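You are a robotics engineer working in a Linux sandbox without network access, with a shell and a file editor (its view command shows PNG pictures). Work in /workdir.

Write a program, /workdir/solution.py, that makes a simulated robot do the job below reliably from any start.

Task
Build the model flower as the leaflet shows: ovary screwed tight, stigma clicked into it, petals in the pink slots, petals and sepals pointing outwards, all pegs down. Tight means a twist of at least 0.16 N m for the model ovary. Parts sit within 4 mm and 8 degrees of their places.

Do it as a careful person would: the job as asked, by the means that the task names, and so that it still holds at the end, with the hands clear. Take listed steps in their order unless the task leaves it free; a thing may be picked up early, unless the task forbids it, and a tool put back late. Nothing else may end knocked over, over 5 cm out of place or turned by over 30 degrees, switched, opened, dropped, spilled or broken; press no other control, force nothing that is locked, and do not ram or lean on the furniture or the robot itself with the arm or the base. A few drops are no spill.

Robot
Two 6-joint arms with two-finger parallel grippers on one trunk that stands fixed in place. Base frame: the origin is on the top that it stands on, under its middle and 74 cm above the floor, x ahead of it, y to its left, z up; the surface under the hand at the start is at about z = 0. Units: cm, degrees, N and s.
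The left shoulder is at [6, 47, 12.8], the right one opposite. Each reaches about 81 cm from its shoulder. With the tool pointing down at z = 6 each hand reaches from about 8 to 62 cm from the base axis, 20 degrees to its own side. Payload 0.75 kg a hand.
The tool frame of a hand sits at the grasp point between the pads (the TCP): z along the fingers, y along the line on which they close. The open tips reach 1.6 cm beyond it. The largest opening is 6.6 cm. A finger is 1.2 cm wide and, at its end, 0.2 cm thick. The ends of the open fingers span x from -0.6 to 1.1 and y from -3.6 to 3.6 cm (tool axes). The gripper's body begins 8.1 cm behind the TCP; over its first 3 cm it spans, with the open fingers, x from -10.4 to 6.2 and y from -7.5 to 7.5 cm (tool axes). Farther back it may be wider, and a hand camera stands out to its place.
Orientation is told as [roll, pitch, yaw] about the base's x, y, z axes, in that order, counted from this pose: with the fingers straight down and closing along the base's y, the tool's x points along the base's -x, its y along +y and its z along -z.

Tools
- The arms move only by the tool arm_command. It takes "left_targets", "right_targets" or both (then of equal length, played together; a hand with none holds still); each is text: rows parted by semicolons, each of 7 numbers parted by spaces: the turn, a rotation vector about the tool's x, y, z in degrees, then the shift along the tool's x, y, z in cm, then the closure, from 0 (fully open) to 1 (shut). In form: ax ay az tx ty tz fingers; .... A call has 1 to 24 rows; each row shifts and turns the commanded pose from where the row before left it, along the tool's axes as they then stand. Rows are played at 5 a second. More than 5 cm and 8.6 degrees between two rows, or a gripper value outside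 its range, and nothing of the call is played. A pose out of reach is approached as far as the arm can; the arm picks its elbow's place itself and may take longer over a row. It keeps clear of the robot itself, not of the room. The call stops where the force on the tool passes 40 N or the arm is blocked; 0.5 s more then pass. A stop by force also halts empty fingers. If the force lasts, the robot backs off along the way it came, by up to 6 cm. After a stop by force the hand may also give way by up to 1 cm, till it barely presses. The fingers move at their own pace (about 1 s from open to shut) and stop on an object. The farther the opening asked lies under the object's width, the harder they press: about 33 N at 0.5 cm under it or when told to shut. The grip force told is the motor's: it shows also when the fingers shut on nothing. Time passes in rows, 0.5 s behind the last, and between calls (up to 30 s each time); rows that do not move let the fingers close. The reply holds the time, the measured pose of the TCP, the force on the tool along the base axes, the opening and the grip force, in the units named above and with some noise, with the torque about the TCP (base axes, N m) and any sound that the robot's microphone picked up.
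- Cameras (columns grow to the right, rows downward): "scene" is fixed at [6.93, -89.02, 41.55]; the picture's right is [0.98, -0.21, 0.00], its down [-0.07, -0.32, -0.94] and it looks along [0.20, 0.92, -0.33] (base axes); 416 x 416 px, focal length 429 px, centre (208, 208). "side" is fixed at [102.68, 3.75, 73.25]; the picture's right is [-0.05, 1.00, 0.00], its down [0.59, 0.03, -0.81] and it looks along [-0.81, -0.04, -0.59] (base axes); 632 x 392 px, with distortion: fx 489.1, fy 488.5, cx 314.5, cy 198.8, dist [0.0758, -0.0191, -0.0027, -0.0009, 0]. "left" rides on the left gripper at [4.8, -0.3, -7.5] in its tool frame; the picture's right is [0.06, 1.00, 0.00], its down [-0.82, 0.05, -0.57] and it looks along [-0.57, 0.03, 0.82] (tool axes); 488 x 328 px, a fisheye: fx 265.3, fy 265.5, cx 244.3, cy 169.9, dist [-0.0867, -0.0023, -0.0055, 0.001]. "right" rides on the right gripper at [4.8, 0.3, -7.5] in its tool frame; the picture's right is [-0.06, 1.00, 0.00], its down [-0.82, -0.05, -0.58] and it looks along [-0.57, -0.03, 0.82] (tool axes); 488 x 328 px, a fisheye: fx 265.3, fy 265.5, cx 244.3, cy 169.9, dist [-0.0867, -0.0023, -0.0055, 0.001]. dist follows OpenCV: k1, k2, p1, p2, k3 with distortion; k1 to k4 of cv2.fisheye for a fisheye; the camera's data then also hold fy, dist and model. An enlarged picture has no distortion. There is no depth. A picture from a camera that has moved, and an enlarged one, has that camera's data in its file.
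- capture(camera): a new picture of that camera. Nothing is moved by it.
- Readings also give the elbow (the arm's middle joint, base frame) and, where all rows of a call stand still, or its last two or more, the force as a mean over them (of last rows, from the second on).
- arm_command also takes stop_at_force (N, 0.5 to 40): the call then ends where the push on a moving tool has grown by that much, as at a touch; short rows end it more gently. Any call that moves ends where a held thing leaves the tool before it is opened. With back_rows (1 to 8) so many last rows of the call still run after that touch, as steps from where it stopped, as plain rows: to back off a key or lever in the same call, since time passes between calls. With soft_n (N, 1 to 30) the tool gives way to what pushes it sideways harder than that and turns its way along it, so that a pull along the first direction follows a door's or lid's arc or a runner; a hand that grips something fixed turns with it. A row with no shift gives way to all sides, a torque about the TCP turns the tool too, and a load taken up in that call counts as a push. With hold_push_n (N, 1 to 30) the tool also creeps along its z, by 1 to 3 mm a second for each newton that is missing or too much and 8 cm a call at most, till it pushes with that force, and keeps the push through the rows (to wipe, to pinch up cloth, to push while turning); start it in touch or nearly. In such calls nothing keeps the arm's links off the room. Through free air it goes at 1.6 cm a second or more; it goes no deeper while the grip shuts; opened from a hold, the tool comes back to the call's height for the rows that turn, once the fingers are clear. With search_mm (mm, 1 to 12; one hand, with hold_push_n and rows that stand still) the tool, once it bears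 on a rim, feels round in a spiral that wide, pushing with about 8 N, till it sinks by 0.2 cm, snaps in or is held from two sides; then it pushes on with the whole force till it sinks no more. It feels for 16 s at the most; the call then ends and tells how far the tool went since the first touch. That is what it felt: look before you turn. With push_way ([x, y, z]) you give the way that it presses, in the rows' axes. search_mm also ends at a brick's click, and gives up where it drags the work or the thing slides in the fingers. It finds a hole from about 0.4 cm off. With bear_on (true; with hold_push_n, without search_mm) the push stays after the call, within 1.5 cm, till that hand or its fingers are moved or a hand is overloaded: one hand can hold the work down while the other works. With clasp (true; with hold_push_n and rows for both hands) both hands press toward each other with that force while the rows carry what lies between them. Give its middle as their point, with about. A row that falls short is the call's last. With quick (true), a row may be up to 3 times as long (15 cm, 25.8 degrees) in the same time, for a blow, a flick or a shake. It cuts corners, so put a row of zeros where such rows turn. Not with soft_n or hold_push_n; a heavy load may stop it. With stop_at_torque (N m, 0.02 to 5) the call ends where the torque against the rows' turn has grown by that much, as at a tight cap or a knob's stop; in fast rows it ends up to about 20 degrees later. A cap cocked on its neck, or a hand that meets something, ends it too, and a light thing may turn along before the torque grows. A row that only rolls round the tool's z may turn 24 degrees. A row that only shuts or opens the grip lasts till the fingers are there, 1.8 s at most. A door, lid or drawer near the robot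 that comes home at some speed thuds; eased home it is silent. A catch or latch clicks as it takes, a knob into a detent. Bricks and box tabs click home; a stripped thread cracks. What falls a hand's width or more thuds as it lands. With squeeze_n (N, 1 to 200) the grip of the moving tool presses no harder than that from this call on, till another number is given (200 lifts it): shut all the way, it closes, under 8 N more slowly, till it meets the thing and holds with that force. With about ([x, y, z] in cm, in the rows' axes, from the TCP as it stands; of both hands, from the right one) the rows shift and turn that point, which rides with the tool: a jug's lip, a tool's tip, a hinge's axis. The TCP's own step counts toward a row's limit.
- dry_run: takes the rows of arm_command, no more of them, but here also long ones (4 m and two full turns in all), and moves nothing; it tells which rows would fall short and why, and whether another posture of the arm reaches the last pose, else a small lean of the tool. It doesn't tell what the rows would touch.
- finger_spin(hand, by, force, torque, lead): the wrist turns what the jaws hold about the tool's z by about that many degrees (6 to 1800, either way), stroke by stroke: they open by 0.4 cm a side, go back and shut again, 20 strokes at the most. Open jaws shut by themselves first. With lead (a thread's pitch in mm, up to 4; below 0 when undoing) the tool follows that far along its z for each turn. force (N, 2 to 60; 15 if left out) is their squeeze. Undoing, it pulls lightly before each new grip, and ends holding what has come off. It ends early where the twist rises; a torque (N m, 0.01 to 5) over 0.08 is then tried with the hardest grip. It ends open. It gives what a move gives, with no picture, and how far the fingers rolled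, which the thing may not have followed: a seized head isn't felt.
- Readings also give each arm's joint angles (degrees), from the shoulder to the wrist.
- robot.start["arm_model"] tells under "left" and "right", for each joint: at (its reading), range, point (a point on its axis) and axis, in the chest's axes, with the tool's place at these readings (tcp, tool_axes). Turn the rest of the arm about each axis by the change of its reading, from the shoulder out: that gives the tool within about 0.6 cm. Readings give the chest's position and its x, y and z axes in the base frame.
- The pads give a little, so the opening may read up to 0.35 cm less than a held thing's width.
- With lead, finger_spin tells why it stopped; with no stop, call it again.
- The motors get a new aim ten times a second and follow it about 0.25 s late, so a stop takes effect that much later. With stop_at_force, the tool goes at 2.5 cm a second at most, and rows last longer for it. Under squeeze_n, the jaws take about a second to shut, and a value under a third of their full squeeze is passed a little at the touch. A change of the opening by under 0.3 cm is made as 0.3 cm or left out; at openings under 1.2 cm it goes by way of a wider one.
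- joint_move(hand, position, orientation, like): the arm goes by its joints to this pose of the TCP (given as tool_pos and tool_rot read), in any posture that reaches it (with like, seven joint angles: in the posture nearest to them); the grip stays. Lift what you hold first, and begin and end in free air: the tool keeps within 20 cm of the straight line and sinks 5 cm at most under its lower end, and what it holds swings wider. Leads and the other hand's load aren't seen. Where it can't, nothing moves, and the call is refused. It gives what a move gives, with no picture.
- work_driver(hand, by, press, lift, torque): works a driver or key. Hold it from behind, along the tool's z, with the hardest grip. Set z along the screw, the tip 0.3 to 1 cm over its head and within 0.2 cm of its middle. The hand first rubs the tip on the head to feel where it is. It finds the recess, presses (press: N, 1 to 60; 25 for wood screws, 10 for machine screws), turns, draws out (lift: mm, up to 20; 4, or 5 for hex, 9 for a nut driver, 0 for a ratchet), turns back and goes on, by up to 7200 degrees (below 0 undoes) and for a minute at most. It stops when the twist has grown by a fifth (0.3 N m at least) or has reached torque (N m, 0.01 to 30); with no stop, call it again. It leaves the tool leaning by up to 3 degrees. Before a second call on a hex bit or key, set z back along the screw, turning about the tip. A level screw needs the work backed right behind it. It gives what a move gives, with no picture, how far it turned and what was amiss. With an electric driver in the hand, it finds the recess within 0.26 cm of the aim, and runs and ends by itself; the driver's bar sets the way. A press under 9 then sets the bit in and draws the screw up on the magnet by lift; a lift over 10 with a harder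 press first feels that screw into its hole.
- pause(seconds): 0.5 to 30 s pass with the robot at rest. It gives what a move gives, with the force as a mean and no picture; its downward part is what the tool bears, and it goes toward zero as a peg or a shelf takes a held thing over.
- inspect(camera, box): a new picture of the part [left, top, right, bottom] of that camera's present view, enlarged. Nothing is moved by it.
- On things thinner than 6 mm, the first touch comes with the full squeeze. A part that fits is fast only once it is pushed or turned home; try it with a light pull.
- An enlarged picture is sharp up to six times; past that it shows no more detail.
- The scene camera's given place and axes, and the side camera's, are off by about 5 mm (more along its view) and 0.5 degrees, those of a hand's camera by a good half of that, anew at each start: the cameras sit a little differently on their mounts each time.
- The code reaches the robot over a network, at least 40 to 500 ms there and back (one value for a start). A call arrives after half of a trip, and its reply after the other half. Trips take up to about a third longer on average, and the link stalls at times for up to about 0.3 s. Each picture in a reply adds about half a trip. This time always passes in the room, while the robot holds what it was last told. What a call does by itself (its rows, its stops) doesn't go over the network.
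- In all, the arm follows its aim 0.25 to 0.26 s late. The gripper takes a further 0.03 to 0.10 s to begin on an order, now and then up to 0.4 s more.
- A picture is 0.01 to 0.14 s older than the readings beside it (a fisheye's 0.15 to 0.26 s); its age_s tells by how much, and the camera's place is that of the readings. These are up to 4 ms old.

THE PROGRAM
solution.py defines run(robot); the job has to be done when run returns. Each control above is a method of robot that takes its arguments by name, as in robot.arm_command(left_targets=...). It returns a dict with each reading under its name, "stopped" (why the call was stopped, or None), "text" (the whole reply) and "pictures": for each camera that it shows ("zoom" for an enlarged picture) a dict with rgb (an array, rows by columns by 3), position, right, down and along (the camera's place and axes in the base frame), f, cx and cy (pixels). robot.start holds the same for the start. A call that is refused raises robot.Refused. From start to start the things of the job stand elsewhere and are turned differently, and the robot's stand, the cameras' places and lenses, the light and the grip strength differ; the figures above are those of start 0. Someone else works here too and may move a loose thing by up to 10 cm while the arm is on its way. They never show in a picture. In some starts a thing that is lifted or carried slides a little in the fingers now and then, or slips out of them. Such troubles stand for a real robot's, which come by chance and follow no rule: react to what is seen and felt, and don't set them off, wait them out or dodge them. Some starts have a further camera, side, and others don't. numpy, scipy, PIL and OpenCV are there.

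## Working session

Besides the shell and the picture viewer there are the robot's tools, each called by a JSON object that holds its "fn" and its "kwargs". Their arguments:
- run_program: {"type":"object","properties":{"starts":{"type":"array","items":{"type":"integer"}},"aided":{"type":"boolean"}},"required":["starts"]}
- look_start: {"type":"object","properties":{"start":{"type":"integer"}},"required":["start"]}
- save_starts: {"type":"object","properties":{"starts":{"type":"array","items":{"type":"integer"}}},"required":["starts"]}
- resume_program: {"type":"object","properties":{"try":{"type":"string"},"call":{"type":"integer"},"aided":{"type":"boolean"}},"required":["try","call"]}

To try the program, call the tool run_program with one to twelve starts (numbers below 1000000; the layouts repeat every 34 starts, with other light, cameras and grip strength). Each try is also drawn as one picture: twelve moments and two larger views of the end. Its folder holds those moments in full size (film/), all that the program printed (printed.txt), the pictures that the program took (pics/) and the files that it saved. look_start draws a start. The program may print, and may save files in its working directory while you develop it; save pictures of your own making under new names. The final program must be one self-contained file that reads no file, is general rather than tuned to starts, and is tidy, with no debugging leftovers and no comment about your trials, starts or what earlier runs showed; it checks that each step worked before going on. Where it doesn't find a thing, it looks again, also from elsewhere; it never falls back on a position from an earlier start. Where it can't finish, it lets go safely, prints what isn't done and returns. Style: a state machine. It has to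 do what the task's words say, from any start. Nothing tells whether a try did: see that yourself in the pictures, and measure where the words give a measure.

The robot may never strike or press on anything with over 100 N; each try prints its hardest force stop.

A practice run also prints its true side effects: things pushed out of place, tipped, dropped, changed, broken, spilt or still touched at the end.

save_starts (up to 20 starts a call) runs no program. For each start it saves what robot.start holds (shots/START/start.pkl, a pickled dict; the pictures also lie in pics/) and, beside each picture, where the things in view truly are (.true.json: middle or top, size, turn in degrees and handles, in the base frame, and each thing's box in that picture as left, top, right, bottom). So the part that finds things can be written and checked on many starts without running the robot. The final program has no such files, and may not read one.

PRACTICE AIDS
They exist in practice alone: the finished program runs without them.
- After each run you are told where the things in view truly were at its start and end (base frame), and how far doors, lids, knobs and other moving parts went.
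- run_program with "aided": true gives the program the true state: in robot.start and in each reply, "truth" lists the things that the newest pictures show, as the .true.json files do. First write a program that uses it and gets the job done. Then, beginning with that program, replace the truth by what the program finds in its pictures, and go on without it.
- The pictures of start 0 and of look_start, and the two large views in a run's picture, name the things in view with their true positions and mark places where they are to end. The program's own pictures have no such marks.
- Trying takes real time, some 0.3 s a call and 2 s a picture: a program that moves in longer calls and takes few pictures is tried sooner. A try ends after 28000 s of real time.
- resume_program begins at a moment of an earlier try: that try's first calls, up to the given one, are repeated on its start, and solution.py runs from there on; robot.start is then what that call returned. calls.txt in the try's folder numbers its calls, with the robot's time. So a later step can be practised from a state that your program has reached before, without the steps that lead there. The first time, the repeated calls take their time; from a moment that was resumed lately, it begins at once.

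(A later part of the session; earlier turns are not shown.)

```bash
cd /workdir; wc -l src/*; cat src/a_geom.py src/e_arm.py
```

```text
   149 src/a_geom.py
    93 src/b_shapes.py
    55 src/c_parts.py
   376 src/d_vision.py
   251 src/e_arm.py
   269 src/f_scene.py
   228 src/g_plan.py
   614 src/h_job.py
  2035 total
import collections
import itertools
import math

import cv2
import numpy as np
from scipy.optimize import least_squares, linear_sum_assignment
from scipy.spatial import cKDTree
from scipy.spatial.transform import Rotation

HANDS = ("left", "right")
EX, EY, EZ = np.eye(3)
FINGERS_DOWN = np.diag([-1.0, 1.0, -1.0])


# ---------------------------------------------------------------- geometry

def unit(v):
    v = np.asarray(v, float)
    return v / (np.linalg.norm(v, axis=-1, keepdims=True) + 1e-12)


def rot(vec):
    """Rotation matrix of a rotation vector in degrees."""
    return cv2.Rodrigues(np.radians(np.asarray(vec, float)))[0]


def rotvec(R):
    return Rotation.from_matrix(R).as_rotvec(degrees=True)


def pose(R=np.eye(3), p=(0, 0, 0)):
    T = np.eye(4)
    T[:3, :3], T[:3, 3] = R, p
    return T


def shift(p):
    return pose(p=p)


def turn(vec):
    return pose(rot(vec))


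def inv(T):
    return pose(T[:3, :3].T, -T[:3, :3].T @ T[:3, 3])


def apply(T, pts):
    return np.asarray(pts, float) @ T[:3, :3].T + T[:3, 3]


def twist(v):
    """Pose of six numbers: a shift in cm, then a rotation vector in degrees."""
    return pose(rot(v[3:6]), v[:3])


def untwist(T):
    return np.concatenate([T[:3, 3], rotvec(T[:3, :3])])


def gap(A, B):
    """Distance and angle between two poses."""
    cos = (np.trace(A[:3, :3].T @ B[:3, :3]) - 1) / 2
    return np.linalg.norm(A[:3, 3] - B[:3, 3]), math.degrees(math.acos(min(1, max(-1, cos))))


def grid(*axes):
    return np.stack(np.meshgrid(*axes, indexing="ij"), -1)


def blend(A, B, t):
    return pose(A[:3, :3] @ rot(t * rotvec(A[:3, :3].T @ B[:3, :3])), (1 - t) * A[:3, 3] + t * B[:3, 3])


def angle_between(a, b):
    return math.degrees(math.acos(min(1, max(-1, float(unit(a) @ unit(b))))))


def frame(z, x, p=(0, 0, 0)):
    """Pose with this z axis and with its x axis as near to x as can be."""
    z = unit(z)
    x = unit(np.asarray(x, float) - z * (z @ x))
    return pose(np.column_stack([x, np.cross(z, x), z]), p)


def heading(deg):
    return np.array([math.cos(math.radians(deg)), math.sin(math.radians(deg)), 0.0])


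def azimuth(v):
    return math.degrees(math.atan2(v[1], v[0]))


def rot_y(deg):
    c, s = math.cos(math.radians(deg)), math.sin(math.radians(deg))
    return np.array([[c, 0, s], [0, 1, 0], [-s, 0, c]])


def rot_z(deg):
    c, s = math.cos(math.radians(deg)), math.sin(math.radians(deg))
    return np.array([[c, -s, 0], [s, c, 0], [0, 0, 1]])


# ---------------------------------------------------------------- kinematics

class Chain:
    """Closed-form kinematics of one arm; joints: waist, shoulder, elbow, roll, pitch, spin."""

    def __init__(self, hand, start):
        model = start["arm_model"][hand]
        points = np.array(model["point"]) + start["chest position"]
        self.sign = 1 if hand == "right" else -1
        self.shoulder = points[1]
        self.upper = np.linalg.norm(points[3] - points[1])
        self.fore = np.linalg.norm(points[5] - points[3])
        self.tool = np.linalg.norm(np.array(model["tcp"]) - model["point"][5])
        rise = (points[3] - points[1]) @ rot_z(self.sign * model["at"][0])
        self.kink = math.degrees(math.atan2(rise[0], rise[2])) - model["at"][1]
        self.limits = np.delete(np.array(model["range"]), 2, axis=0)

    def links(self, q):
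        """Elbow, wrist and the tool's pose."""
        waist = rot_z(self.sign * q[0])
        elbow = self.shoulder + self.upper * (waist @ rot_y(q[1] + self.kink))[:, 2]
        fore = waist @ rot_y(q[1] + q[2])
        wrist = elbow + self.fore * fore[:, 2]
        R = fore @ rot_z(self.sign * q[3]) @ rot_y(q[4]) @ rot_z(self.sign * q[5])
        return elbow, wrist, pose(R, wrist + self.tool * R[:, 2])

    def forward(self, q):
        return self.links(q)[2]

    def inverse(self, T):
        """Joint angles with the elbow up, or None where the arm is too short."""
        d = T[:3, 3] - self.tool * T[:3, 2] - self.shoulder
        length = np.linalg.norm(d)
        cos = (length ** 2 - self.upper ** 2 - self.fore ** 2) / (2 * self.upper * self.fore)
        if abs(cos) >= 1:
            return None
        bend = math.acos(cos)
        lean = math.acos(d[2] / length) - math.atan2(self.fore * math.sin(bend), self.upper + self.fore * cos)
        waist, shoulder, elbow = azimuth(d), math.degrees(lean) - self.kink, math.degrees(bend) + self.kink
        W = (rot_z(waist) @ rot_y(shoulder + elbow)).T @ T[:3, :3]
        pitch = math.degrees(math.acos(min(1, max(-1, W[2, 2]))))
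        roll = math.degrees(math.atan2(W[1, 2], W[0, 2]))
        spin = math.degrees(math.atan2(W[2, 1], -W[2, 0]))
        return np.array([self.sign * waist, shoulder, elbow, self.sign * roll, pitch, self.sign * spin])


# ---------------------------------------------------------------- the arms

MOUNTS = {"left": twist([4.755, -0.285, -7.52, -28.08, -26.445, 83.65]),
          "right": twist([4.755, 0.285, -7.52, -26.865, -28.53, 90.22])}
WAIST, SHOULDER = np.eye(6, dtype=int)[:2]


class Stopped(Exception):
    """A move ended before its last row."""


class Arm:
    """One arm, moved by its joints. Poses and angles are the true ones, as far as the calibration knows them."""

    JITTER = np.array([0.09, 0.2, 0.28, 0.13, 0.25, 0.12])  # degrees by which a joint's small move may miss
    STIFFNESS = np.array([3.3, 3.3, 3.6, 1.2, 1.2, 1.0])  # N m a degree

    def __init__(self, robot, hand):
        self.robot, self.hand = robot, hand
        self.side = 1 if hand == "left" else -1
        self.chain = Chain(hand, robot.start)
        self.lens, self.mount, self.cast = robot.start["pictures"][hand], MOUNTS[hand], np.zeros(2)
        self.offsets = np.zeros(6)
        self.lags = {way: np.zeros(6) for way in (-1, 0, 1)}
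        self.closure, self.sure, self.heard = 0.0, False, ""
        self.note(robot.start)
        self.aim = self.read
        self.cast = self.view(straightened(self.lens)).mat_cast()

    # What the arm reads

    def note(self, reply):
        turned = Rotation.from_euler("xyz", reply[self.hand + "_tool_rot"], degrees=True).as_matrix()
        self.read = self.chain.inverse(pose(turned @ FINGERS_DOWN, reply[self.hand + "_tool_pos"]))
        angles = np.delete(reply[self.hand + "_joint angles"], 2)
        if self.read is None or np.abs(self.read - angles).max() > 2:
            self.read = angles
        self.opening, self.reply = reply[self.hand + "_gripper_width"], reply
        self.heard += str(reply.get("heard") or "")

    @property
    def joints(self):
        return self.read + self.offsets

    @property
    def tool(self):
        return self.chain.forward(self.joints)

    @property
    def torque(self):
        """The twist about the tool's z that the wrist puts out, its own friction included."""
        return -float(self.tool[:3, 2] @ self.reply[self.hand + "_torque"])

    def solve(self, T):
        """Joint angles for this pose of the tool, or None where they would be near a limit or a dead point."""
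        q = self.chain.inverse(T)
        if q is None:
            return None
        read, (low, high) = q - self.offsets, self.chain.limits.T
        easy = 26 < q[2] < 165 and read[2] > 22 and abs(q[3]) < 115 and min(q[4], read[4]) > 14
        return q if easy and (read > low + 3).all() and (read < high - 3).all() else None

    def lifted(self, q, rise):
        """Joint angles that take the hand up from q by so many cm, by turning the shoulder alone."""
        span = np.linalg.norm((self.chain.forward(q)[:3, 3] - self.chain.shoulder)[:2])
        return q - math.degrees(rise / span) * SHOULDER

    # Pictures

    def view(self, picture):
        return View(picture, self.tool @ self.mount, self.cast, fingers_at(self.tool, self.opening))

    def look(self):
        return self.view(straightened(self.robot.capture(camera=self.hand)["pictures"][self.hand]))

    def zoom(self, points, pad=1.0):
        """An enlarged view that holds these points and a pad of some centimetres round them."""
        local = apply(inv(self.tool @ self.mount), points)
        local[:, 2] = np.maximum(local[:, 2], 1.0)
        px = cv2.fisheye.projectPoints(local[:, None], np.zeros(3), np.zeros(3), lens_matrix(self.lens),
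                                       np.array(self.lens["dist"]))[0][:, 0]
        pad = pad * self.lens["f"] / np.linalg.norm(local, axis=1).min()
        rows, columns = self.lens["rgb"].shape[:2]
        frame_low, frame_high = np.array([(columns - rows) / 2 - 20, 0]), np.array([(columns + rows) / 2 + 20, rows])
        low = np.clip(px.min(0) - pad, frame_low, frame_high - 80)
        high = np.clip(px.max(0) + pad, low + 80, frame_high)
        box = [int(v) for v in (*low, *high)]
        return self.view(self.robot.inspect(camera=self.hand, box=box)["pictures"]["zoom"])

    # Moves

    def aim_for(self, q, ways):
        """The aim at which joints that move in these ways (-1, 0, 1) come to rest at q, against weight and friction."""
        elbow, wrist, _ = self.chain.links(q)
        sag = 0.02 * sum(np.linalg.norm((p - self.chain.shoulder)[:2]) for p in (elbow, wrist))
        friction = np.array([0.28, 0.3 + 0.35 * sag, 0.45, 0.15, 0.15, 0.25])
        learnt = np.array([self.lags[way][k] for k, way in enumerate(ways)])
        return q - self.offsets - np.array([0, sag, 0.5, 0, 0, 0]) + ways * friction - learnt

    def learn(self, q, ways):
        for k, (way, miss) in enumerate(zip(ways, np.clip(self.joints - q, -0.8, 0.8))):
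            if way:
                self.lags[way][k] += 0.35 * miss
                self.lags[-way][k] += 0.1 * miss
        self.lags = {way: np.clip(lag, -1.2, 1.2) for way, lag in self.lags.items()}
        self.lags[0] = (self.lags[1] + self.lags[-1]) / 2

    def play(self, aims, **options):
        """Sends joint aims as rows; an aim that is too far for one row takes several."""
        longest, fine = np.array([4.4, 7.6]) * (3 if options.get("quick") else 1), [self.aim]
        for aim in aims:
            count = int((gap(self.chain.forward(fine[-1]), self.chain.forward(aim)) / longest).max()) + 1
            fine += [*np.linspace(fine[-1], aim, count + 1)[1:]]
        for k in range(0, len(fine) - 1, 24):
            poses = [self.chain.forward(q) for q in fine[k:k + 25]]
            moves = [untwist(inv(a) @ b) for a, b in zip(poses, poses[1:])]
            rows = ";".join(" ".join(f"{v:.5f}" for v in (*move[3:], *move[:3], self.closure)) for move in moves)
            self.note(self.robot.arm_command(**{self.hand + "_targets": rows}, **options))
            self.aim = fine[k + len(moves)]
            if self.reply["stopped"] or "out of reach" in self.reply["text"]:
                self.lose_aim()
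                raise Stopped(self.reply["stopped"] or "out of reach")

    def lose_aim(self):
        self.aim, self.sure = self.aim_for(self.joints, np.zeros(6, int)), False

    def regain_aim(self):
        """Makes the commanded pose known again; the hand must be in free air."""
        if not self.sure:
            self.lose_aim()
            T = self.chain.forward(self.aim)
            angles = Rotation.from_matrix(T[:3, :3] @ FINGERS_DOWN).as_euler("xyz", degrees=True)
            self.note(self.robot.joint_move(hand=self.hand, position=T[:3, 3].tolist(), orientation=angles.tolist(),
                                            like=np.insert(self.aim, 2, 0).tolist()))
            self.sure = True

    def follow(self, path, pace=9.0, free=True, settle=2, **options):
        """Goes through these joint angles at up to pace cm a row, starting and ending gently."""
        corners = [self.joints, *path]
        fine = np.vstack([np.linspace(a, b, 12, endpoint=False) for a, b in zip(corners, corners[1:])] + [path[-1]])
        poses = [self.chain.forward(q) for q in fine]
        moves = np.array([gap(a, b) for a, b in zip(poses, poses[1:])]) / [1, 2]
        effort = np.cumsum([0, *np.maximum(moves.max(1), np.abs(np.diff(fine, axis=0)).max(1) / 2.2) / pace + 1e-6])
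        for count in itertools.count(1):
            steps = np.minimum(1, np.minimum(np.arange(count) + 1, count - np.arange(count) - 0.4) / 2.2)
            if steps.sum() >= effort[-1]:
                break
        marks = np.cumsum(steps) * effort[-1] / steps.sum()
        ways, last, aims = np.zeros(6, int), self.joints, []
        for q in np.column_stack([np.interp(marks, effort, column) for column in fine.T]):
            moved = np.abs(q - last) > 0.12
            ways, last = np.where(moved, np.sign(q - last), ways).astype(int), np.where(moved, q, last)
            aims.append(self.aim_for(q, ways))
        self.play(aims + aims[-1:] * settle, quick=pace > 3.5, **options)
        if free:
            self.learn(path[-1], ways)

    def line(self, T, pace=3.0, free=True):
        """Moves the tool straight to this pose."""
        path = [self.chain.inverse(blend(self.tool, T, t)) for t in np.linspace(0, 1, 5)[1:]]
        if any(q is None for q in path):
            raise Stopped("out of reach")
        self.follow(path, pace, free)

    def trim(self, T, point, bounds, tries=6):
        """Nudges the fewest joints until a point of the tool is where it would be at T.

        bounds holds the errors that may remain: sideways and upward in cm, and in degrees.
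        """
        weights = 1 / np.repeat(bounds, (2, 1, 3))
        for attempt in range(tries + 1):
            q = self.joints
            error = self.miss(q, T, point) * weights
            if max(np.linalg.norm(error[:2]), abs(error[2]), np.linalg.norm(error[3:])) < 1:
                return True
            if attempt == tries:
                return False
            J = np.column_stack([error - self.miss(q + 0.01 * e, T, point) * weights for e in np.eye(6)]) / 0.01
            options = []
            for chosen in list(itertools.product((0, 1), repeat=6))[1:]:
                A = J * chosen
                change = np.linalg.lstsq(A, error, rcond=1e-6)[0] * chosen
                options.append((((error - A @ change) ** 2).sum() + ((A * self.JITTER) ** 2).sum(), change))
            change = min(options, key=lambda option: option[0])[1]
            change *= min(1, 5 / np.abs(change).max())
            ways = np.sign(change).astype(int)
            aim = self.aim_for(q + change, ways)
            count = int(np.abs(change).max() / 2) + 1
            self.play([self.aim + (aim - self.aim) * (k + 1) / count for k in range(count)])
            self.learn(q + change, ways)

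    def lower(self, distance, pace=0.5):
        """Moves the hand down by so many cm, or up, by turning the shoulder alone."""
        aim = self.aim.copy()
        aim[1] = self.aim_for(self.lifted(self.joints, -distance), SHOULDER * (1 if distance > 0 else -1))[1]
        self.play([*np.linspace(self.aim, aim, int(abs(aim[1] - self.aim[1]) / pace) + 2)[1:], aim])

    def push(self, newtons):
        """Bears down by that much more, by shifting each joint's aim as far as the joint would give way."""
        rises = [self.chain.forward(self.joints + 0.01 * e)[2, 3] - self.tool[2, 3] for e in np.eye(6)]
        self.play([self.aim - newtons * np.array(rises) / 100 / math.radians(0.01) / self.STIFFNESS] * 2)

    def relax(self):
        """Stops bearing on whatever the hand touches."""
        self.play([*np.linspace(self.aim, self.aim_for(self.joints, np.zeros(6, int)), 4)[1:]], quick=True)

    def miss(self, q, T, point):
        here = self.chain.forward(q)
        return np.concatenate([apply(T, point) - apply(here, point), rotvec(T[:3, :3] @ here[:3, :3].T)])

    def set_opening(self, opening):
        """The fingers go to this opening with the next move."""
        self.closure = float(np.clip(1 - opening / 6.6, 0, 1))

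    def grip(self, opening, **options):
        self.set_opening(opening)
        self.play([self.aim], **options)


def calibrate(arms, sightings):
    """Sets the arms' joint offsets and camera mounts from sightings of the disc.

    A sighting holds an arm, its readings, and the disc's pose in its camera's axes.
    Gives the disc's pose and the misfit of the sightings, which is about 1 if they agree.
    """
    spreads = np.array([1.2, 0.5, 0.5, 3.5, 3.5, 3.5, 0.25, 0.25, 0.25, 0.3, 0.3, 0.3])
    arm, read, seen = sightings[0]
    first = arm.chain.forward(read + arm.offsets) @ arm.mount @ seen

    def disc(x):
        return pose(rot_z(azimuth(first[:3, 0]) + x[2]), [first[0, 3] + x[0], first[1, 3] + x[1], DISC_LEVEL])

    def residuals(x):
        errors = dict(zip(arms, x[3:].reshape(-1, 12)))
        found = [error / spreads for error in errors.values()]
        for arm, read, seen in sightings:
            T = arm.chain.forward(read + errors[arm][:6]) @ MOUNTS[arm.hand] @ twist(errors[arm][6:]) @ seen
            found.append(untwist(inv(disc(x)) @ nearest_spoke(T, disc(x))) / np.repeat((0.05, 0.2), 3))
        return np.concatenate(found)

    result = least_squares(residuals, np.zeros(3 + 12 * len(arms)))
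    for arm, error in zip(arms, result.x[3:].reshape(-1, 12)):
        arm.offsets, arm.mount = error[:6], MOUNTS[arm.hand] @ twist(error[6:])
    return disc(result.x), math.sqrt(2 * result.cost / (6 * len(sightings)))


def nearest_spoke(T, like):
    """The disc looks the same every fifth of a turn; this is the one of its poses that is nearest to another."""
    return min((T @ spoke for spoke in SPOKES), key=lambda option: gap(option, like)[1])
```

```bash
cd /workdir; cat src/g_plan.py
```

```text
# ---------------------------------------------------------------- planning

NEVER, RELAY = 1e3, 4.0
STANDOFF = shift([0, 0, -5.0])
HAND_CORNERS = np.array([box_rings(x0, x1, -y, y, z0, z1) for x0, x1, y, z0, z1 in HAND_BOXES]).reshape(-1, 3)


class Move:
    """A pose of a hand's tool, the grasp that goes with it, and what it costs."""

    def __init__(self, cost=NEVER, arm=None, grasp=None, tool=None):
        self.cost, self.arm, self.grasp, self.tool = cost, arm, grasp, tool

    def plus(self, cost):
        return Move(self.cost + cost, self.arm, self.grasp, self.tool)


def by_cost(option):
    return option.cost


def strain(arm, T):
    """Cost of holding the tool at a pose, by its slant and by the arm's posture."""
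    if T[2, 2] > -0.42 or abs(T[2, 1]) > 0.8 or (HAND_CORNERS @ T[2, :3]).min() + T[2, 3] < 0.9:
        return NEVER
    q = arm.solve(T)
    if q is None:
        return NEVER
    return ((angle_between(T[:3, 2], -EZ) / 55) ** 2 + (max(0, 44 - q[2]) / 16) ** 2 + (max(0, 32 - q[4]) / 14) ** 2
            + (max(0, q[2] - 148) / 10) ** 2 + (max(0, abs(q[3]) - 50) / 50) ** 2
            + (max(0, abs(q[5]) - 150) / 30) ** 2)


def tightness(room, least=0.1):
    """Cost of working with this much room."""
    return NEVER if room < least else 3 * (max(0, 0.7 - room) / 0.6) ** 2 + 6 * (room < 0.1)


def moves_at(kind, T, holds, slanted=False):
    """The moves that take these holds on a part at this pose, the easiest first and obstacles aside.

    A round part that lies is taken from straight above, or with slanted also from its sides.
    """
    spins = kind.spins if slanted or abs(T[2, 2]) > 0.9 else kind.spins[::12]
    moves = [Move(hold.cost, hold.arm, hold.grasp, T @ spin @ hold.grasp.tool) for hold in holds for spin in spins]
    moves = [move.plus(strain(move.arm, move.tool) + slanted * 2 * move.tool[2, 1] ** 2) for move in moves]
    return sorted((move for move in moves if move.cost < NEVER), key=by_cost)


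def cheapest(moves, hindrance):
    """The best of some sorted moves; their hindrance is slow to reckon and is left out where it can't matter."""
    best = Move()
    for move in moves[:30]:
        if move.cost >= best.cost - 0.1:
            break
        best = min(best, move.plus(hindrance(move)), key=by_cost)
    return best


def plan_reach(room, moves):
    """The best of some moves that take a part from the table or lay it there."""
    def hindrance(move):
        tool, grasp = move.tool, move.grasp
        if move.arm.solve(tool @ STANDOFF) is None or move.arm.solve(shift(3 * EZ) @ tool) is None:
            return NEVER
        return tightness(room.for_hand((tool, grasp.width + 2 * SLACK), (shift(1.5 * EZ) @ tool, grasp.width),
                                       (tool @ STANDOFF, grasp.wide)), -0.3)

    return cheapest(moves, hindrance)


def blindness(kind, move, stand):
    """Cost of aiming with little of the disc in view, past the fingers and the part that they hold."""
    grasp, mount = move.grasp, move.arm.mount
    body = np.vstack([apply(inv(grasp.tool), kind.cloud), FINE_HAND.at(grasp.width)])
    marks = apply(inv(shift(2 * EZ) @ move.tool @ mount) @ stand, MARKS.vertices[::3])
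    clear = cKDTree(unit(apply(inv(mount), body)), balanced_tree=False).query(unit(marks))[0] > 0.06
    share = np.mean(clear & (np.abs(marks[:, :2]).max(1) < 0.7 * marks[:, 2]))
    return NEVER if share < 0.04 else max(0, 0.15 / share - 0.7)


def plan_seat(room, kind, seat, arm, grasp):
    """The best move that puts a part into a seat with this hand and grasp."""
    place, camera = room.scene.stand @ seat, grasp.tool @ arm.mount
    sight = apply(inv(camera), kind.foot)
    if angle_between(grasp.tool[:3, 2], -EZ) > 62 or abs(sight[1]) > 0.62 * sight[2]:
        return Move()
    end_on = max(0, 16 - angle_between(camera[:3, 3] - kind.foot, EZ)) / 6

    def hindrance(move):
        way = [arm.chain.forward(arm.lifted(arm.solve(move.tool), rise)) for rise in (0, 1.4, 2.8)]
        ray = np.linspace(place[:3, 3], apply(way[-1], arm.mount[:3, 3]), 24)[2:]
        stages = (move.tool, grasp.width + RELEASE), *((tool, grasp.width) for tool in way)
        return (1.5 * (room.parts(ray).min() < 0.45) + blindness(kind, move, room.scene.stand)
                + tightness(room.for_hand(*stages)))

    return cheapest(moves_at(kind, place, [Move(end_on ** 2, arm, grasp)]), hindrance)


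def plan_stroke(arms, centre):
    """An arm and its joint angles, 3 degrees apart, along a long clockwise turn round a point, with the least lean."""
    for lean, arm in itertools.product((0, 10, 16, 22, 28, 34), arms):
        runs = [[]]
        for yaw in range(720, 0, -3):
            q = arm.solve(pose(rot_z(yaw) @ rot_y(-lean) @ FINGERS_DOWN, centre) @ shift(-PAD[2] * EZ))
            if q is None or runs[-1] and np.abs(q - runs[-1][-1]).max() > 20:
                runs.append([])
            if q is not None:
                runs[-1].append(q)
        path = max(runs, key=len)[1:-1]
        if len(path) > 28:
            return arm, path
    raise Stopped("out of reach")


def lying(kind, R, place=(0, 0, 0)):
    """The pose of a part that lies on the table at this place, turned in this way."""
    cloud = kind.cloud @ R.T
    return kind.tidy(pose(R, place - cloud.mean(0) * [1, 1, 0] - cloud[:, 2].min() * EZ))


def on_bare_table(kind, T, grasp):
    """Cost of a grasp on a part that lies at this pose with nothing near it."""
    costs = [NEVER]
    for tool in (T @ spin @ grasp.tool for spin in kind.spins[::12]):
        if tool[2, 2] < -0.55 and abs(tool[2, 1]) < 0.5:
            heights = apply(tool, FINE_HAND.at(grasp.width + 2 * SLACK))[:, 2] + GRAZE
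            costs.append((angle_between(tool[:3, 2], -EZ) / 55) ** 2 + tightness((heights - FINE_HAND.pads).min()))
    return min(costs)


def free_places(room, radius):
    """Free places on the table, well apart from each other; roomy ones and those between the arms come first."""
    places = grid(np.arange(8, 47, 2.0), np.arange(-32, 33, 2.0), [0.0]).reshape(-1, 3)
    ring = np.array([r * heading(angle) + 3 * EZ for r in (radius / 2, radius) for angle in range(0, 360, 30)])
    places = places[room.around((places[:, None] + ring).reshape(-1, 3), 3).reshape(len(places), -1).min(1) > 2.4]
    chosen = []
    for place in places[np.argsort(0.3 * np.abs(places[:, 1]) - room.around(places + 11 * EZ, 9))]:
        if all(np.linalg.norm(place - other) > 6.5 for other in chosen):
            chosen.append(place)
    return chosen[:10]


class Plan:
    """Which part to take by which move, and where to: into a seat, or to a spot on the table."""

    def __init__(self, cost=NEVER, part=None, pick=None, seat=None, spot=None):
        self.cost, self.part, self.pick, self.seat, self.spot = cost, part, pick, seat, spot
        self.place = None  # the part's pose in its seat, with the turn that suits the hand
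        self.approaches = self.misses = 0


class Planner:
    """Chooses the next thing to do with the loose parts of one kind."""

    def __init__(self, scene, kind):
        self.scene, self.kind, self.room = scene, kind, Room(scene)
        self.seats, self.known = scene.free_seats(kind), {}
        self.holds = [Move(grasp.cost, arm, grasp) for arm in scene.arms for grasp in kind.grasps]

    def seat_costs(self, hold):
        key = hold.arm, hold.grasp
            self.known[key] = [plan_seat(self.room, self.kind, seat, *key).cost for seat in self.seats]

    def picks(self, part):
        """The ways to take a part, the best first."""
        room = Room(self.scene, part)
        lifts = np.vstack([apply(shift(rise * EZ) @ part.pose, self.kind.coarse) for rise in (1, 2, 3.5)])
        burden = 3 * (room.parts(lifts).min() < 0.25)
        found = [plan_reach(room, moves_at(self.kind, part.pose, [hold.plus(burden + part.bad_luck(hold))], True))
                 for hold in self.holds]
        return sorted((move for move in found if move.cost < NEVER), key=by_cost)

    def choose(self):
        """Pairs the parts with the seats. Hard seats and parts on or near the stand come first, as the flower grows."""
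        picks = {part: self.picks(part) for part in self.scene.loose if part.kind is self.kind}
        picks = {part: options for part, options in picks.items() if options and part.centre[2] > DISC_LEVEL} or picks
        plans = [[min((Plan(pick.cost + self.seat_costs(pick)[k], part, pick, seat) for pick in options),
                      key=by_cost, default=Plan()) for k, seat in enumerate(self.seats)]
                 for part, options in picks.items()]
        costs = np.array([[plan.cost for plan in row] for row in plans])
        pairs = [plans[i][k] for i, k in zip(*linear_sum_assignment(np.minimum(costs, 9 + costs / NEVER)))]
        easy = [plan for plan in pairs if plan.cost < 7]
        if easy:
            return max(easy, key=lambda plan: plan.cost - 1.3 * plan.pick.cost
                       + max(0, 24 - np.linalg.norm((plan.part.centre - self.scene.stand[:3, 3])[:2])))
        prospects = self.prospects()
        best = min(pairs + [self.relay(part, options[:16], prospects) for part, options in picks.items()], key=by_cost)
        return best if best.cost < NEVER else None

    def prospects(self):
        """For each rest of a part, the holds that can take it from there, at the cost of all that then remains."""
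        kind, holds = self.kind, self.holds
        rests = [lying(kind, R) for R in Looks.turns(kind.rests[:5], [0])]
        ease = np.array([[on_bare_table(kind, T, hold.grasp) for hold in holds] for T in rests])
        remaining = seating = np.array([min(self.seat_costs(hold)) for hold in holds])
        for _ in range(3):
            from_rest = (ease + remaining + [hold.cost for hold in holds]).min(1, keepdims=True)
            remaining = np.minimum(seating, RELAY + (ease + from_rest).min(0))
        return [sorted((hold.plus(later) for hold, now, later in zip(holds, row, remaining) if now + later < NEVER),
                       key=by_cost)[:14] for row in ease]

    def relay(self, part, picks, prospects):
        """The best way to lay a part down so that it is nearer to being fitted."""
        kind, room = self.kind, Room(self.scene, part)
        places, options = free_places(room, kind.shape.radius), []
        for up, onward in zip(kind.rests, prospects):
            rest, onward = lying(kind, Looks.turns([up], [0])[0]), [hold.plus(part.bad_luck(hold)) for hold in onward]
            holds = [pick for pick in picks if on_bare_table(kind, rest, pick.grasp) < NEVER]
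            for R in Looks.turns([up], [0] if kind.is_round and abs(up[2]) > 0.9 else range(0, 360, 30)):
                for spot in (lying(kind, R, place) for place in places):
                    lay = moves_at(kind, spot, holds[:6])
                    take = moves_at(kind, spot, onward) if lay else []
                    if take:
                        options.append((lay[0].cost + take[0].cost, spot, lay, take))
        best = Plan()
        for least, spot, lay, take in sorted(options, key=lambda option: option[0])[:60]:
            if RELAY + least >= best.cost - 0.3:
                break
            move = plan_reach(room, lay)
            if move.cost < NEVER:
                pick = next(pick for pick in picks if (pick.arm, pick.grasp) == (move.arm, move.grasp))
                best = min(best, Plan(RELAY + move.cost + plan_reach(room, take).cost, part, pick, spot=spot), key=by_cost)
        return best
```

```bash
cd /workdir; cat src/h_job.py | head -330
```

```text
# ---------------------------------------------------------------- the job

# Views of the flower: how far the hand leans out, swings aside and is spun.
DISC_VIEWS = [(0, 0, 0), (10, 22, -70), (35, -10, -135), (20, -22, -30), (5, -20, 70), (30, 20, 135)]
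# Views of one side of the table: the tool's x, y and z, and its heading.
TABLE_VIEWS = [(14, 22, 26, 0), (14, 22, 26, 40), (34, 40, 26, 80), (29, 46, 22, 120), (39, 10, 26, 180)]
# Where a foot is aimed after it has missed its seat so many times, along the hand's x and y.
NUDGES = [(0, 0), (0.1, 0), (-0.12, 0), (0, 0.12), (0, -0.12), (0.22, 0)]
HOVER = 0.6  # how high a foot hangs over its seat while it is aimed
TIGHT = 0.16  # N m


def viewpoint(arm, target, lean, swing, spin, distance=25):
    """Joint angles from which the hand's camera looks at a point, or None."""
    sight = apply(arm.mount, distance * unit([0, -0.3, 1]))
    for more in range(0, 40, 8):
        R = (rot_z(azimuth(target - arm.chain.shoulder)) @ rot([swing * arm.side, 0, 0]) @ rot_y(-lean - more)
             @ rot_z(spin * arm.side) @ FINGERS_DOWN)
        q = arm.solve(pose(R, target - R @ sight))
        if q is not None:
            return q
    return None


class Job:
    """A state machine: each state is a method that returns the next one, or None at the end."""

    def __init__(self, robot):
        self.robot = robot
        self.arms = [Arm(robot, hand) for hand in HANDS]
        self.scene = Scene(self.arms)
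        self.arm, self.parked = self.arms[1], set()
        self.plan = self.held = None
        self.calibrated = self.tight = self.clicked = self.inspected = False
        self.drags = [0.09]
        self.visits, self.abandoned = collections.Counter(), set()

    def run(self):
        state = self.calibrate
        while state is not None:
            state = self.step(state)

    def step(self, state):
        self.visits[state.__name__] += 1
        try:
            return state()
        except (Stopped, self.robot.Refused) as trouble:
            print("interrupted:", trouble)
            return self.recover if self.visits["recover"] < 30 else self.finish

    # Getting about

    def travel(self, goal, arm=None):
        arm = arm or self.arm
        if goal is None:
            raise Stopped("out of reach")
        arm.regain_aim()
        load = apply(self.held, self.plan.part.kind.coarse) if self.is_loaded(arm) else np.zeros((0, 3))
        self.parked.discard(arm)
        arm.follow(Room(self.scene).route(arm, goal, load), 7.0 if self.is_loaded(arm) else 9.0)

    def park(self, arm):
        if arm not in self.parked:
            self.travel(arm.chain.inverse(pose(FINGERS_DOWN, [24, arm.side * 44, 27])), arm)
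            self.parked.add(arm)

    def arms_in_turn(self):
        return sorted(self.arms, key=lambda arm: arm is not self.arm)

    def use(self, arm):
        """Makes this the working arm; the other one gets out of its way."""
        self.park(self.arms[1 - self.arms.index(arm)])
        self.arm = arm

    def is_loaded(self, arm):
        return self.held is not None and arm is self.plan.pick.arm

    def holding(self):
        return -0.6 < self.arm.opening - self.plan.pick.grasp.width < 0.35

    def let_go(self, width, back=STANDOFF):
        """Opens the fingers round something of this width and draws the hand back."""
        arm = self.arm
        arm.grip(max(arm.opening, width) + 2 * RELEASE)
        self.held = None
        path = [arm.chain.inverse(arm.tool @ shift([0, 0, -1.5])), within_reach(arm, arm.tool @ back)]
        arm.follow([q for q in path if q is not None] or [arm.joints], 3.0)

    # Looking

    def held_shape(self):
        """The held part's shape; a soft part is as much thinner as the fingers' opening tells."""
        shape, share = self.plan.part.kind.shape, (self.arm.opening + 0.08) / self.plan.pick.grasp.width
        return shape.squashed(self.held[1, :3], share) if 0.5 < share < 0.93 else shape

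    def with_load(self, view):
        view.blockers = fingers_at(self.arm.tool, self.arm.opening)
        if self.is_loaded(self.arm):
            view.blockers.append((self.held_shape(), self.arm.tool @ self.held))
        return view

    def search_stand(self, view):
        """Fit of the disc wherever a view shows it, or None."""
        scene = self.scene
        yaws = range(0, 72, 6) if scene.stand is None else azimuth(scene.stand[:3, 0]) + np.arange(-36, 36, 6)
        looks = Looks([MARKS, DISC], ["green", "yellow", "pink"], [EZ], yaws, 0.5, True, scene.flower())
        space = grid(np.arange(10, 54, 1.0), np.arange(-22, 23, 1.0), [DISC_LEVEL])
        finds = Search(looks, [view], []).finds(space, looks.usual, 4)
        return next((fit for fit in finds if fit.trust(*MARKS.tints) > 0.6), None)

    def find_stand(self):
        """Looks for the stand from several places above the table, with an empty hand."""
        self.use(next(arm for arm in self.arms_in_turn() if not self.is_loaded(arm)))
        for x, y, spin in ((30, 0, 0), (30, -10, 60), (30, 10, -60), (38, 0, -120), (22, 0, 0)):
            q = viewpoint(self.arm, np.array([x, y, self.scene.top()]), 5, 0, spin, 28)
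            if q is not None:
                self.travel(q)
                fit = self.search_stand(self.arm.look())
                if fit:
                    self.scene.stand = fit.pose
                    return True
        return False

    def sight_stand(self, view, reach):
        """Corrects the stand's pose by a view; tells whether that shows it."""
        scene = self.scene
        doubt = reach, reach, 0.2, 0.5, 0.5, 3 * reach
        fit = Fit([MARKS, DISC], scene.stand, [view], reach, doubt, riders=scene.flower())
        if fit.trust(*MARKS.tints) <= 0.5:
            fit = self.search_stand(view)
        if fit:
            scene.stand = fit.pose
        return fit is not None

    def view_flower(self, pad=2.5):
        points = apply(self.scene.stand, DISC.vertices)
        if self.is_loaded(self.arm):
            points = np.vstack([points, apply(self.arm.tool @ self.held, self.plan.part.kind.coarse)])
        return self.with_load(self.arm.zoom(points, pad))

    def watch_flower(self):
        """A view of the flower: from here, or else from where the stand is found."""
        for _ in range(3):
            view = self.view_flower()
            if self.sight_stand(view, 0.7):
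                return view
            self.find_stand()
        raise Stopped("the stand is not to be seen")

    def sight_part(self, part):
        """The pose of a loose part from a close view, or None if it is not about where it was."""
        kind, others = part.kind, self.scene.things(part)
        view = self.arm.zoom(apply(part.pose, kind.coarse), 1.5)
        fit = Fit([kind.shape], part.pose, [view], 0.7, (0.4, 0.4, 0.4, 6, 6, 6), others)
        if fit.quality < 0.8:
            other = self.scene.search(kind, [view], part).fit_at(apply(part.pose, kind.looks.anchor), kind.looks.usual)
            fit = other if other.merit > fit.merit + 0.1 else fit
        return fit.pose if fit.quality > 0.55 else None

    def sight_held(self, view, reach):
        """Corrects the pose of the held part, which may have slid; tells whether the view shows it down to its foot."""
        tool, shape, held, best = self.arm.tool, self.held_shape(), self.held, 0.48
        flower = [(fitted, self.scene.stand @ T) for fitted, T in self.scene.flower()]
        view.blockers = fingers_at(tool, self.arm.opening)
        for x, z, angle in itertools.product((0, 0.6, -0.6), (0, 0.6), (0, 14, -14, 32, -32)):
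            guess = shift(PAD) @ twist([x, 0, z, 0, angle, 0]) @ shift(-PAD) @ held
            fit = Fit([shape], tool @ guess, [view], reach, np.array([0.5, 0.15, 0.5, 3, 10, 3]) * reach, flower,
                      pivot=inv(guess) @ shift(PAD))
            if fit.trust(shape.tints[0]) > best + 0.12:
                best, self.held = fit.trust(shape.tints[0]), inv(tool) @ fit.pose
            if best > 0.75:
                break
            reach = 0.5
        self.with_load(view)
        return self.held is not held

    def sight_fitted(self, part, views):
        """Whether the views show a fitted part in its seat; None if they hardly show that place."""
        place = self.scene.stand @ part.pose
        fit = Fit([part.kind.shape], place, views, 0.5, (0.3, 0.3, 0.5, 6, 6, 6), self.scene.things(part), play=0.03)
        return None if fit.seen < 0.15 else bool(fit.quality > 0.55 and part.kind.sits(fit.pose, place))

    def take_stock(self, views, side):
        """Brings the scene up to date with the views of one side of the table."""
        scene = self.scene
        if scene.leaflet is None:
            scene.leaflet = find_leaflet(views)
        space = grid(np.arange(10, 52, 1.0), side * np.arange(12, 52, 1.0), [BOARD_LEVEL])
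        others = [(shape, T) for shape, T in scene.things() if shape is not BOARD]
        for fit in itertools.islice(Search(BOARD_LOOKS, views, others).finds(space, BOARD_LOOKS.usual), 1):
            scene.boards = [board for board in scene.boards if side * board[1, 3] < 0]
            scene.boards.append(pose(rot_z(azimuth(fit.pose[:3, 0])), [*fit.pose[:2, 3], BOARD_LEVEL]))
        for part in [part for part in scene.loose if side * part.centre[1] > 0]:
            fit = Fit([part.kind.shape], part.pose, views, 0.5, others=scene.things(part), play=0.25)
            if fit.seen > 0.25 and fit.quality < 0.45:
                scene.loose.remove(part)
        for kind in KINDS.values():
            levels = [0.8, 1.8, 2.8, 3.8] + ([kind.looks.anchor[2] + BOARD_LEVEL] if kind.is_round else [])
            self.search_for(kind, views, grid(np.arange(-8, 56, 0.6), side * np.arange(-9, 64, 0.6), levels))

    def search_for(self, kind, views, space):
        scene = self.scene
        if scene.missing(kind):
            finds = scene.search(kind, views).finds(space, kind.looks.usual)
            for fit in itertools.islice(finds, scene.missing(kind)):
                scene.adopt(kind, fit.pose)

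    # States: getting to know the scene

    def calibrate(self):
        """Finds the stand and learns from views of it where the hands and their cameras truly are."""
        scene, sightings, misfit = self.scene, [], 0
        scene.stand = None
        for arm in self.arms:
            arm.offsets, arm.mount = np.zeros(6), MOUNTS[arm.hand]
        for arm in self.arms[::-1]:
            self.use(arm)
            if scene.stand is None and not self.find_stand():
                break
            for way in DISC_VIEWS:
                q = viewpoint(arm, scene.stand[:3, 3], *way)
                if q is not None:
                    self.travel(q)
                    view = self.view_flower()
                    fit = self.search_stand(view)
                    if fit:
                        fit = Fit([MARKS, DISC], fit.pose, [view], 0.1, (3, 3, 3, 30, 30, 30))
                        sightings.append((arm, arm.read, inv(view.place) @ fit.pose))
                        scene.stand, misfit = calibrate(self.arms, sightings)
            if sum(sighting[0] is arm for sighting in sightings) < 4 or misfit > 2.5:
                break
        else:
            self.calibrated = True
            return self.survey
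        return self.calibrate if self.visits["calibrate"] < 5 else self.finish

    def survey(self):
        """Looks over the table for the boards, the leaflet and the parts whose places aren't known."""
        scene, rounds = self.scene, self.visits["survey"] - 1
        wanted = [kind for kind in KINDS.values() if kind not in self.abandoned]
        for arm in self.arms_in_turn():
            if any(scene.missing(kind) for kind in wanted):
                self.use(arm)
                views = []
                for x, y, z, yaw in TABLE_VIEWS:
                    yaw += (0, 25, -20, 45, 12, -35)[rounds % 6]
                    q = within_reach(arm, pose(rot_z(-arm.side * yaw) @ rot_y(15) @ FINGERS_DOWN, [x, arm.side * y, z]))
                    if q is not None:
                        self.travel(q)
                        if arm.opening < 6:
                            arm.grip(6.6)
                        views.append(arm.look())
                self.take_stock(views, arm.side)
        return self.inspect if rounds and any(scene.missing(kind) for kind in wanted) else self.choose

    def inspect(self):
        """Looks at the flower from several sides. Parts that don't sit right count as loose again."""
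        scene, views = self.scene, []
        self.use(min(self.arms, key=lambda arm: np.linalg.norm(scene.stand[:3, 3] - arm.chain.shoulder)))
        for way in DISC_VIEWS[:3] + DISC_VIEWS[4:]:
            q = viewpoint(self.arm, scene.stand[:3, 3] + 2 * EZ, *way, 28)
            if q is not None:
                self.travel(q)
                if self.arm.opening < 6:
                    self.arm.grip(6.6)
                views.append((self.watch_flower(), scene.stand))
        for view, stand in views:
            view.place = scene.stand @ inv(stand) @ view.place
        views = [view for view, _ in views]
        scene.fitted = [part for part in scene.fitted if self.sight_fitted(part, views) is not False]
        around = np.arange(-14, 14.1, 0.6)
        for kind in KINDS.values():
            self.search_for(kind, views, scene.stand[:3, 3] + grid(around, around, np.arange(0.6, 9, 1.1)))
        self.inspected = True
        return self.choose

    def choose(self):
        """Plans the next move of the first step of the leaflet that isn't done."""
        scene = self.scene
        for kind in KINDS.values():
            if kind in self.abandoned:
                continue
            if scene.free_seats(kind):
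                self.plan = Planner(scene, kind).choose() if any(part.kind is kind for part in scene.loose) else None
                if self.plan is not None and self.plan.part.moves < 8:
                    return self.fetch
                self.visits[kind] += 1
                if self.visits[kind] < 5:
                    scene.loose = [part for part in scene.loose if part.kind is not kind]
                    return self.survey
                self.abandoned |= {kind, KINDS["stigma"]} if kind.name == "ovary" else {kind}
            elif kind.name == "ovary" and not self.tight and self.visits["screw"] < 40:
                return self.screw
            elif kind.name == "stigma" and not self.clicked and self.visits["press"] < 4:
                return self.press
        return self.finish if self.inspected or self.visits["inspect"] > 12 else self.inspect

    # States: moving a part

    def fetch(self):
        """Looks at the chosen part from close by, and takes it."""
        scene, part, pick = self.scene, self.plan.part, self.plan.pick
        arm, grasp, kind = pick.arm, pick.grasp, part.kind
        part.moves += 1
        self.use(arm)
        arm.set_opening(grasp.wide)
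        self.travel(arm.solve(pick.tool @ STANDOFF))
        seen = self.sight_part(part)
        if seen is None:
            scene.loose.remove(part)
            self.visits["vanished"] += 1
            return self.survey if self.visits["vanished"] < 12 else self.choose
        part.pose = scene.settled(kind, seen)
        moves = moves_at(kind, part.pose, [Move(0, arm, grasp)], True)
        moves = [move for move in moves if (np.array(gap(move.tool, pick.tool)) < (1.5, 14)).all()]
        move = plan_reach(Room(scene, part), sorted(moves, key=lambda move: gap(move.tool, pick.tool)[1])[:1])
        if move.cost > pick.cost + 5:
            return self.choose
        tool = pick.tool = shift(seen[:3, 3] - part.pose[:3, 3]) @ move.tool
        part.failures.append(pick)  # until the part is in hand
        arm.set_opening(grasp.width + 2 * SLACK)
        arm.line(tool @ shift([0, 0, -2.0]))
        arm.trim(tool @ shift([0, 0, -2.0]), PAD, (0.25, 0.5, 2.5), 2)
        arm.line(tool, 1.5)
        arm.trim(tool, PAD, (0.16, 0.16, 2.0), 3)
        error = untwist(shift(-PAD) @ inv(arm.tool) @ tool @ shift(PAD)) * [1, 0, 1, 0, 1, 0]
        arm.grip(0, squeeze_n=kind.squeeze)
        if not self.holding():
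```

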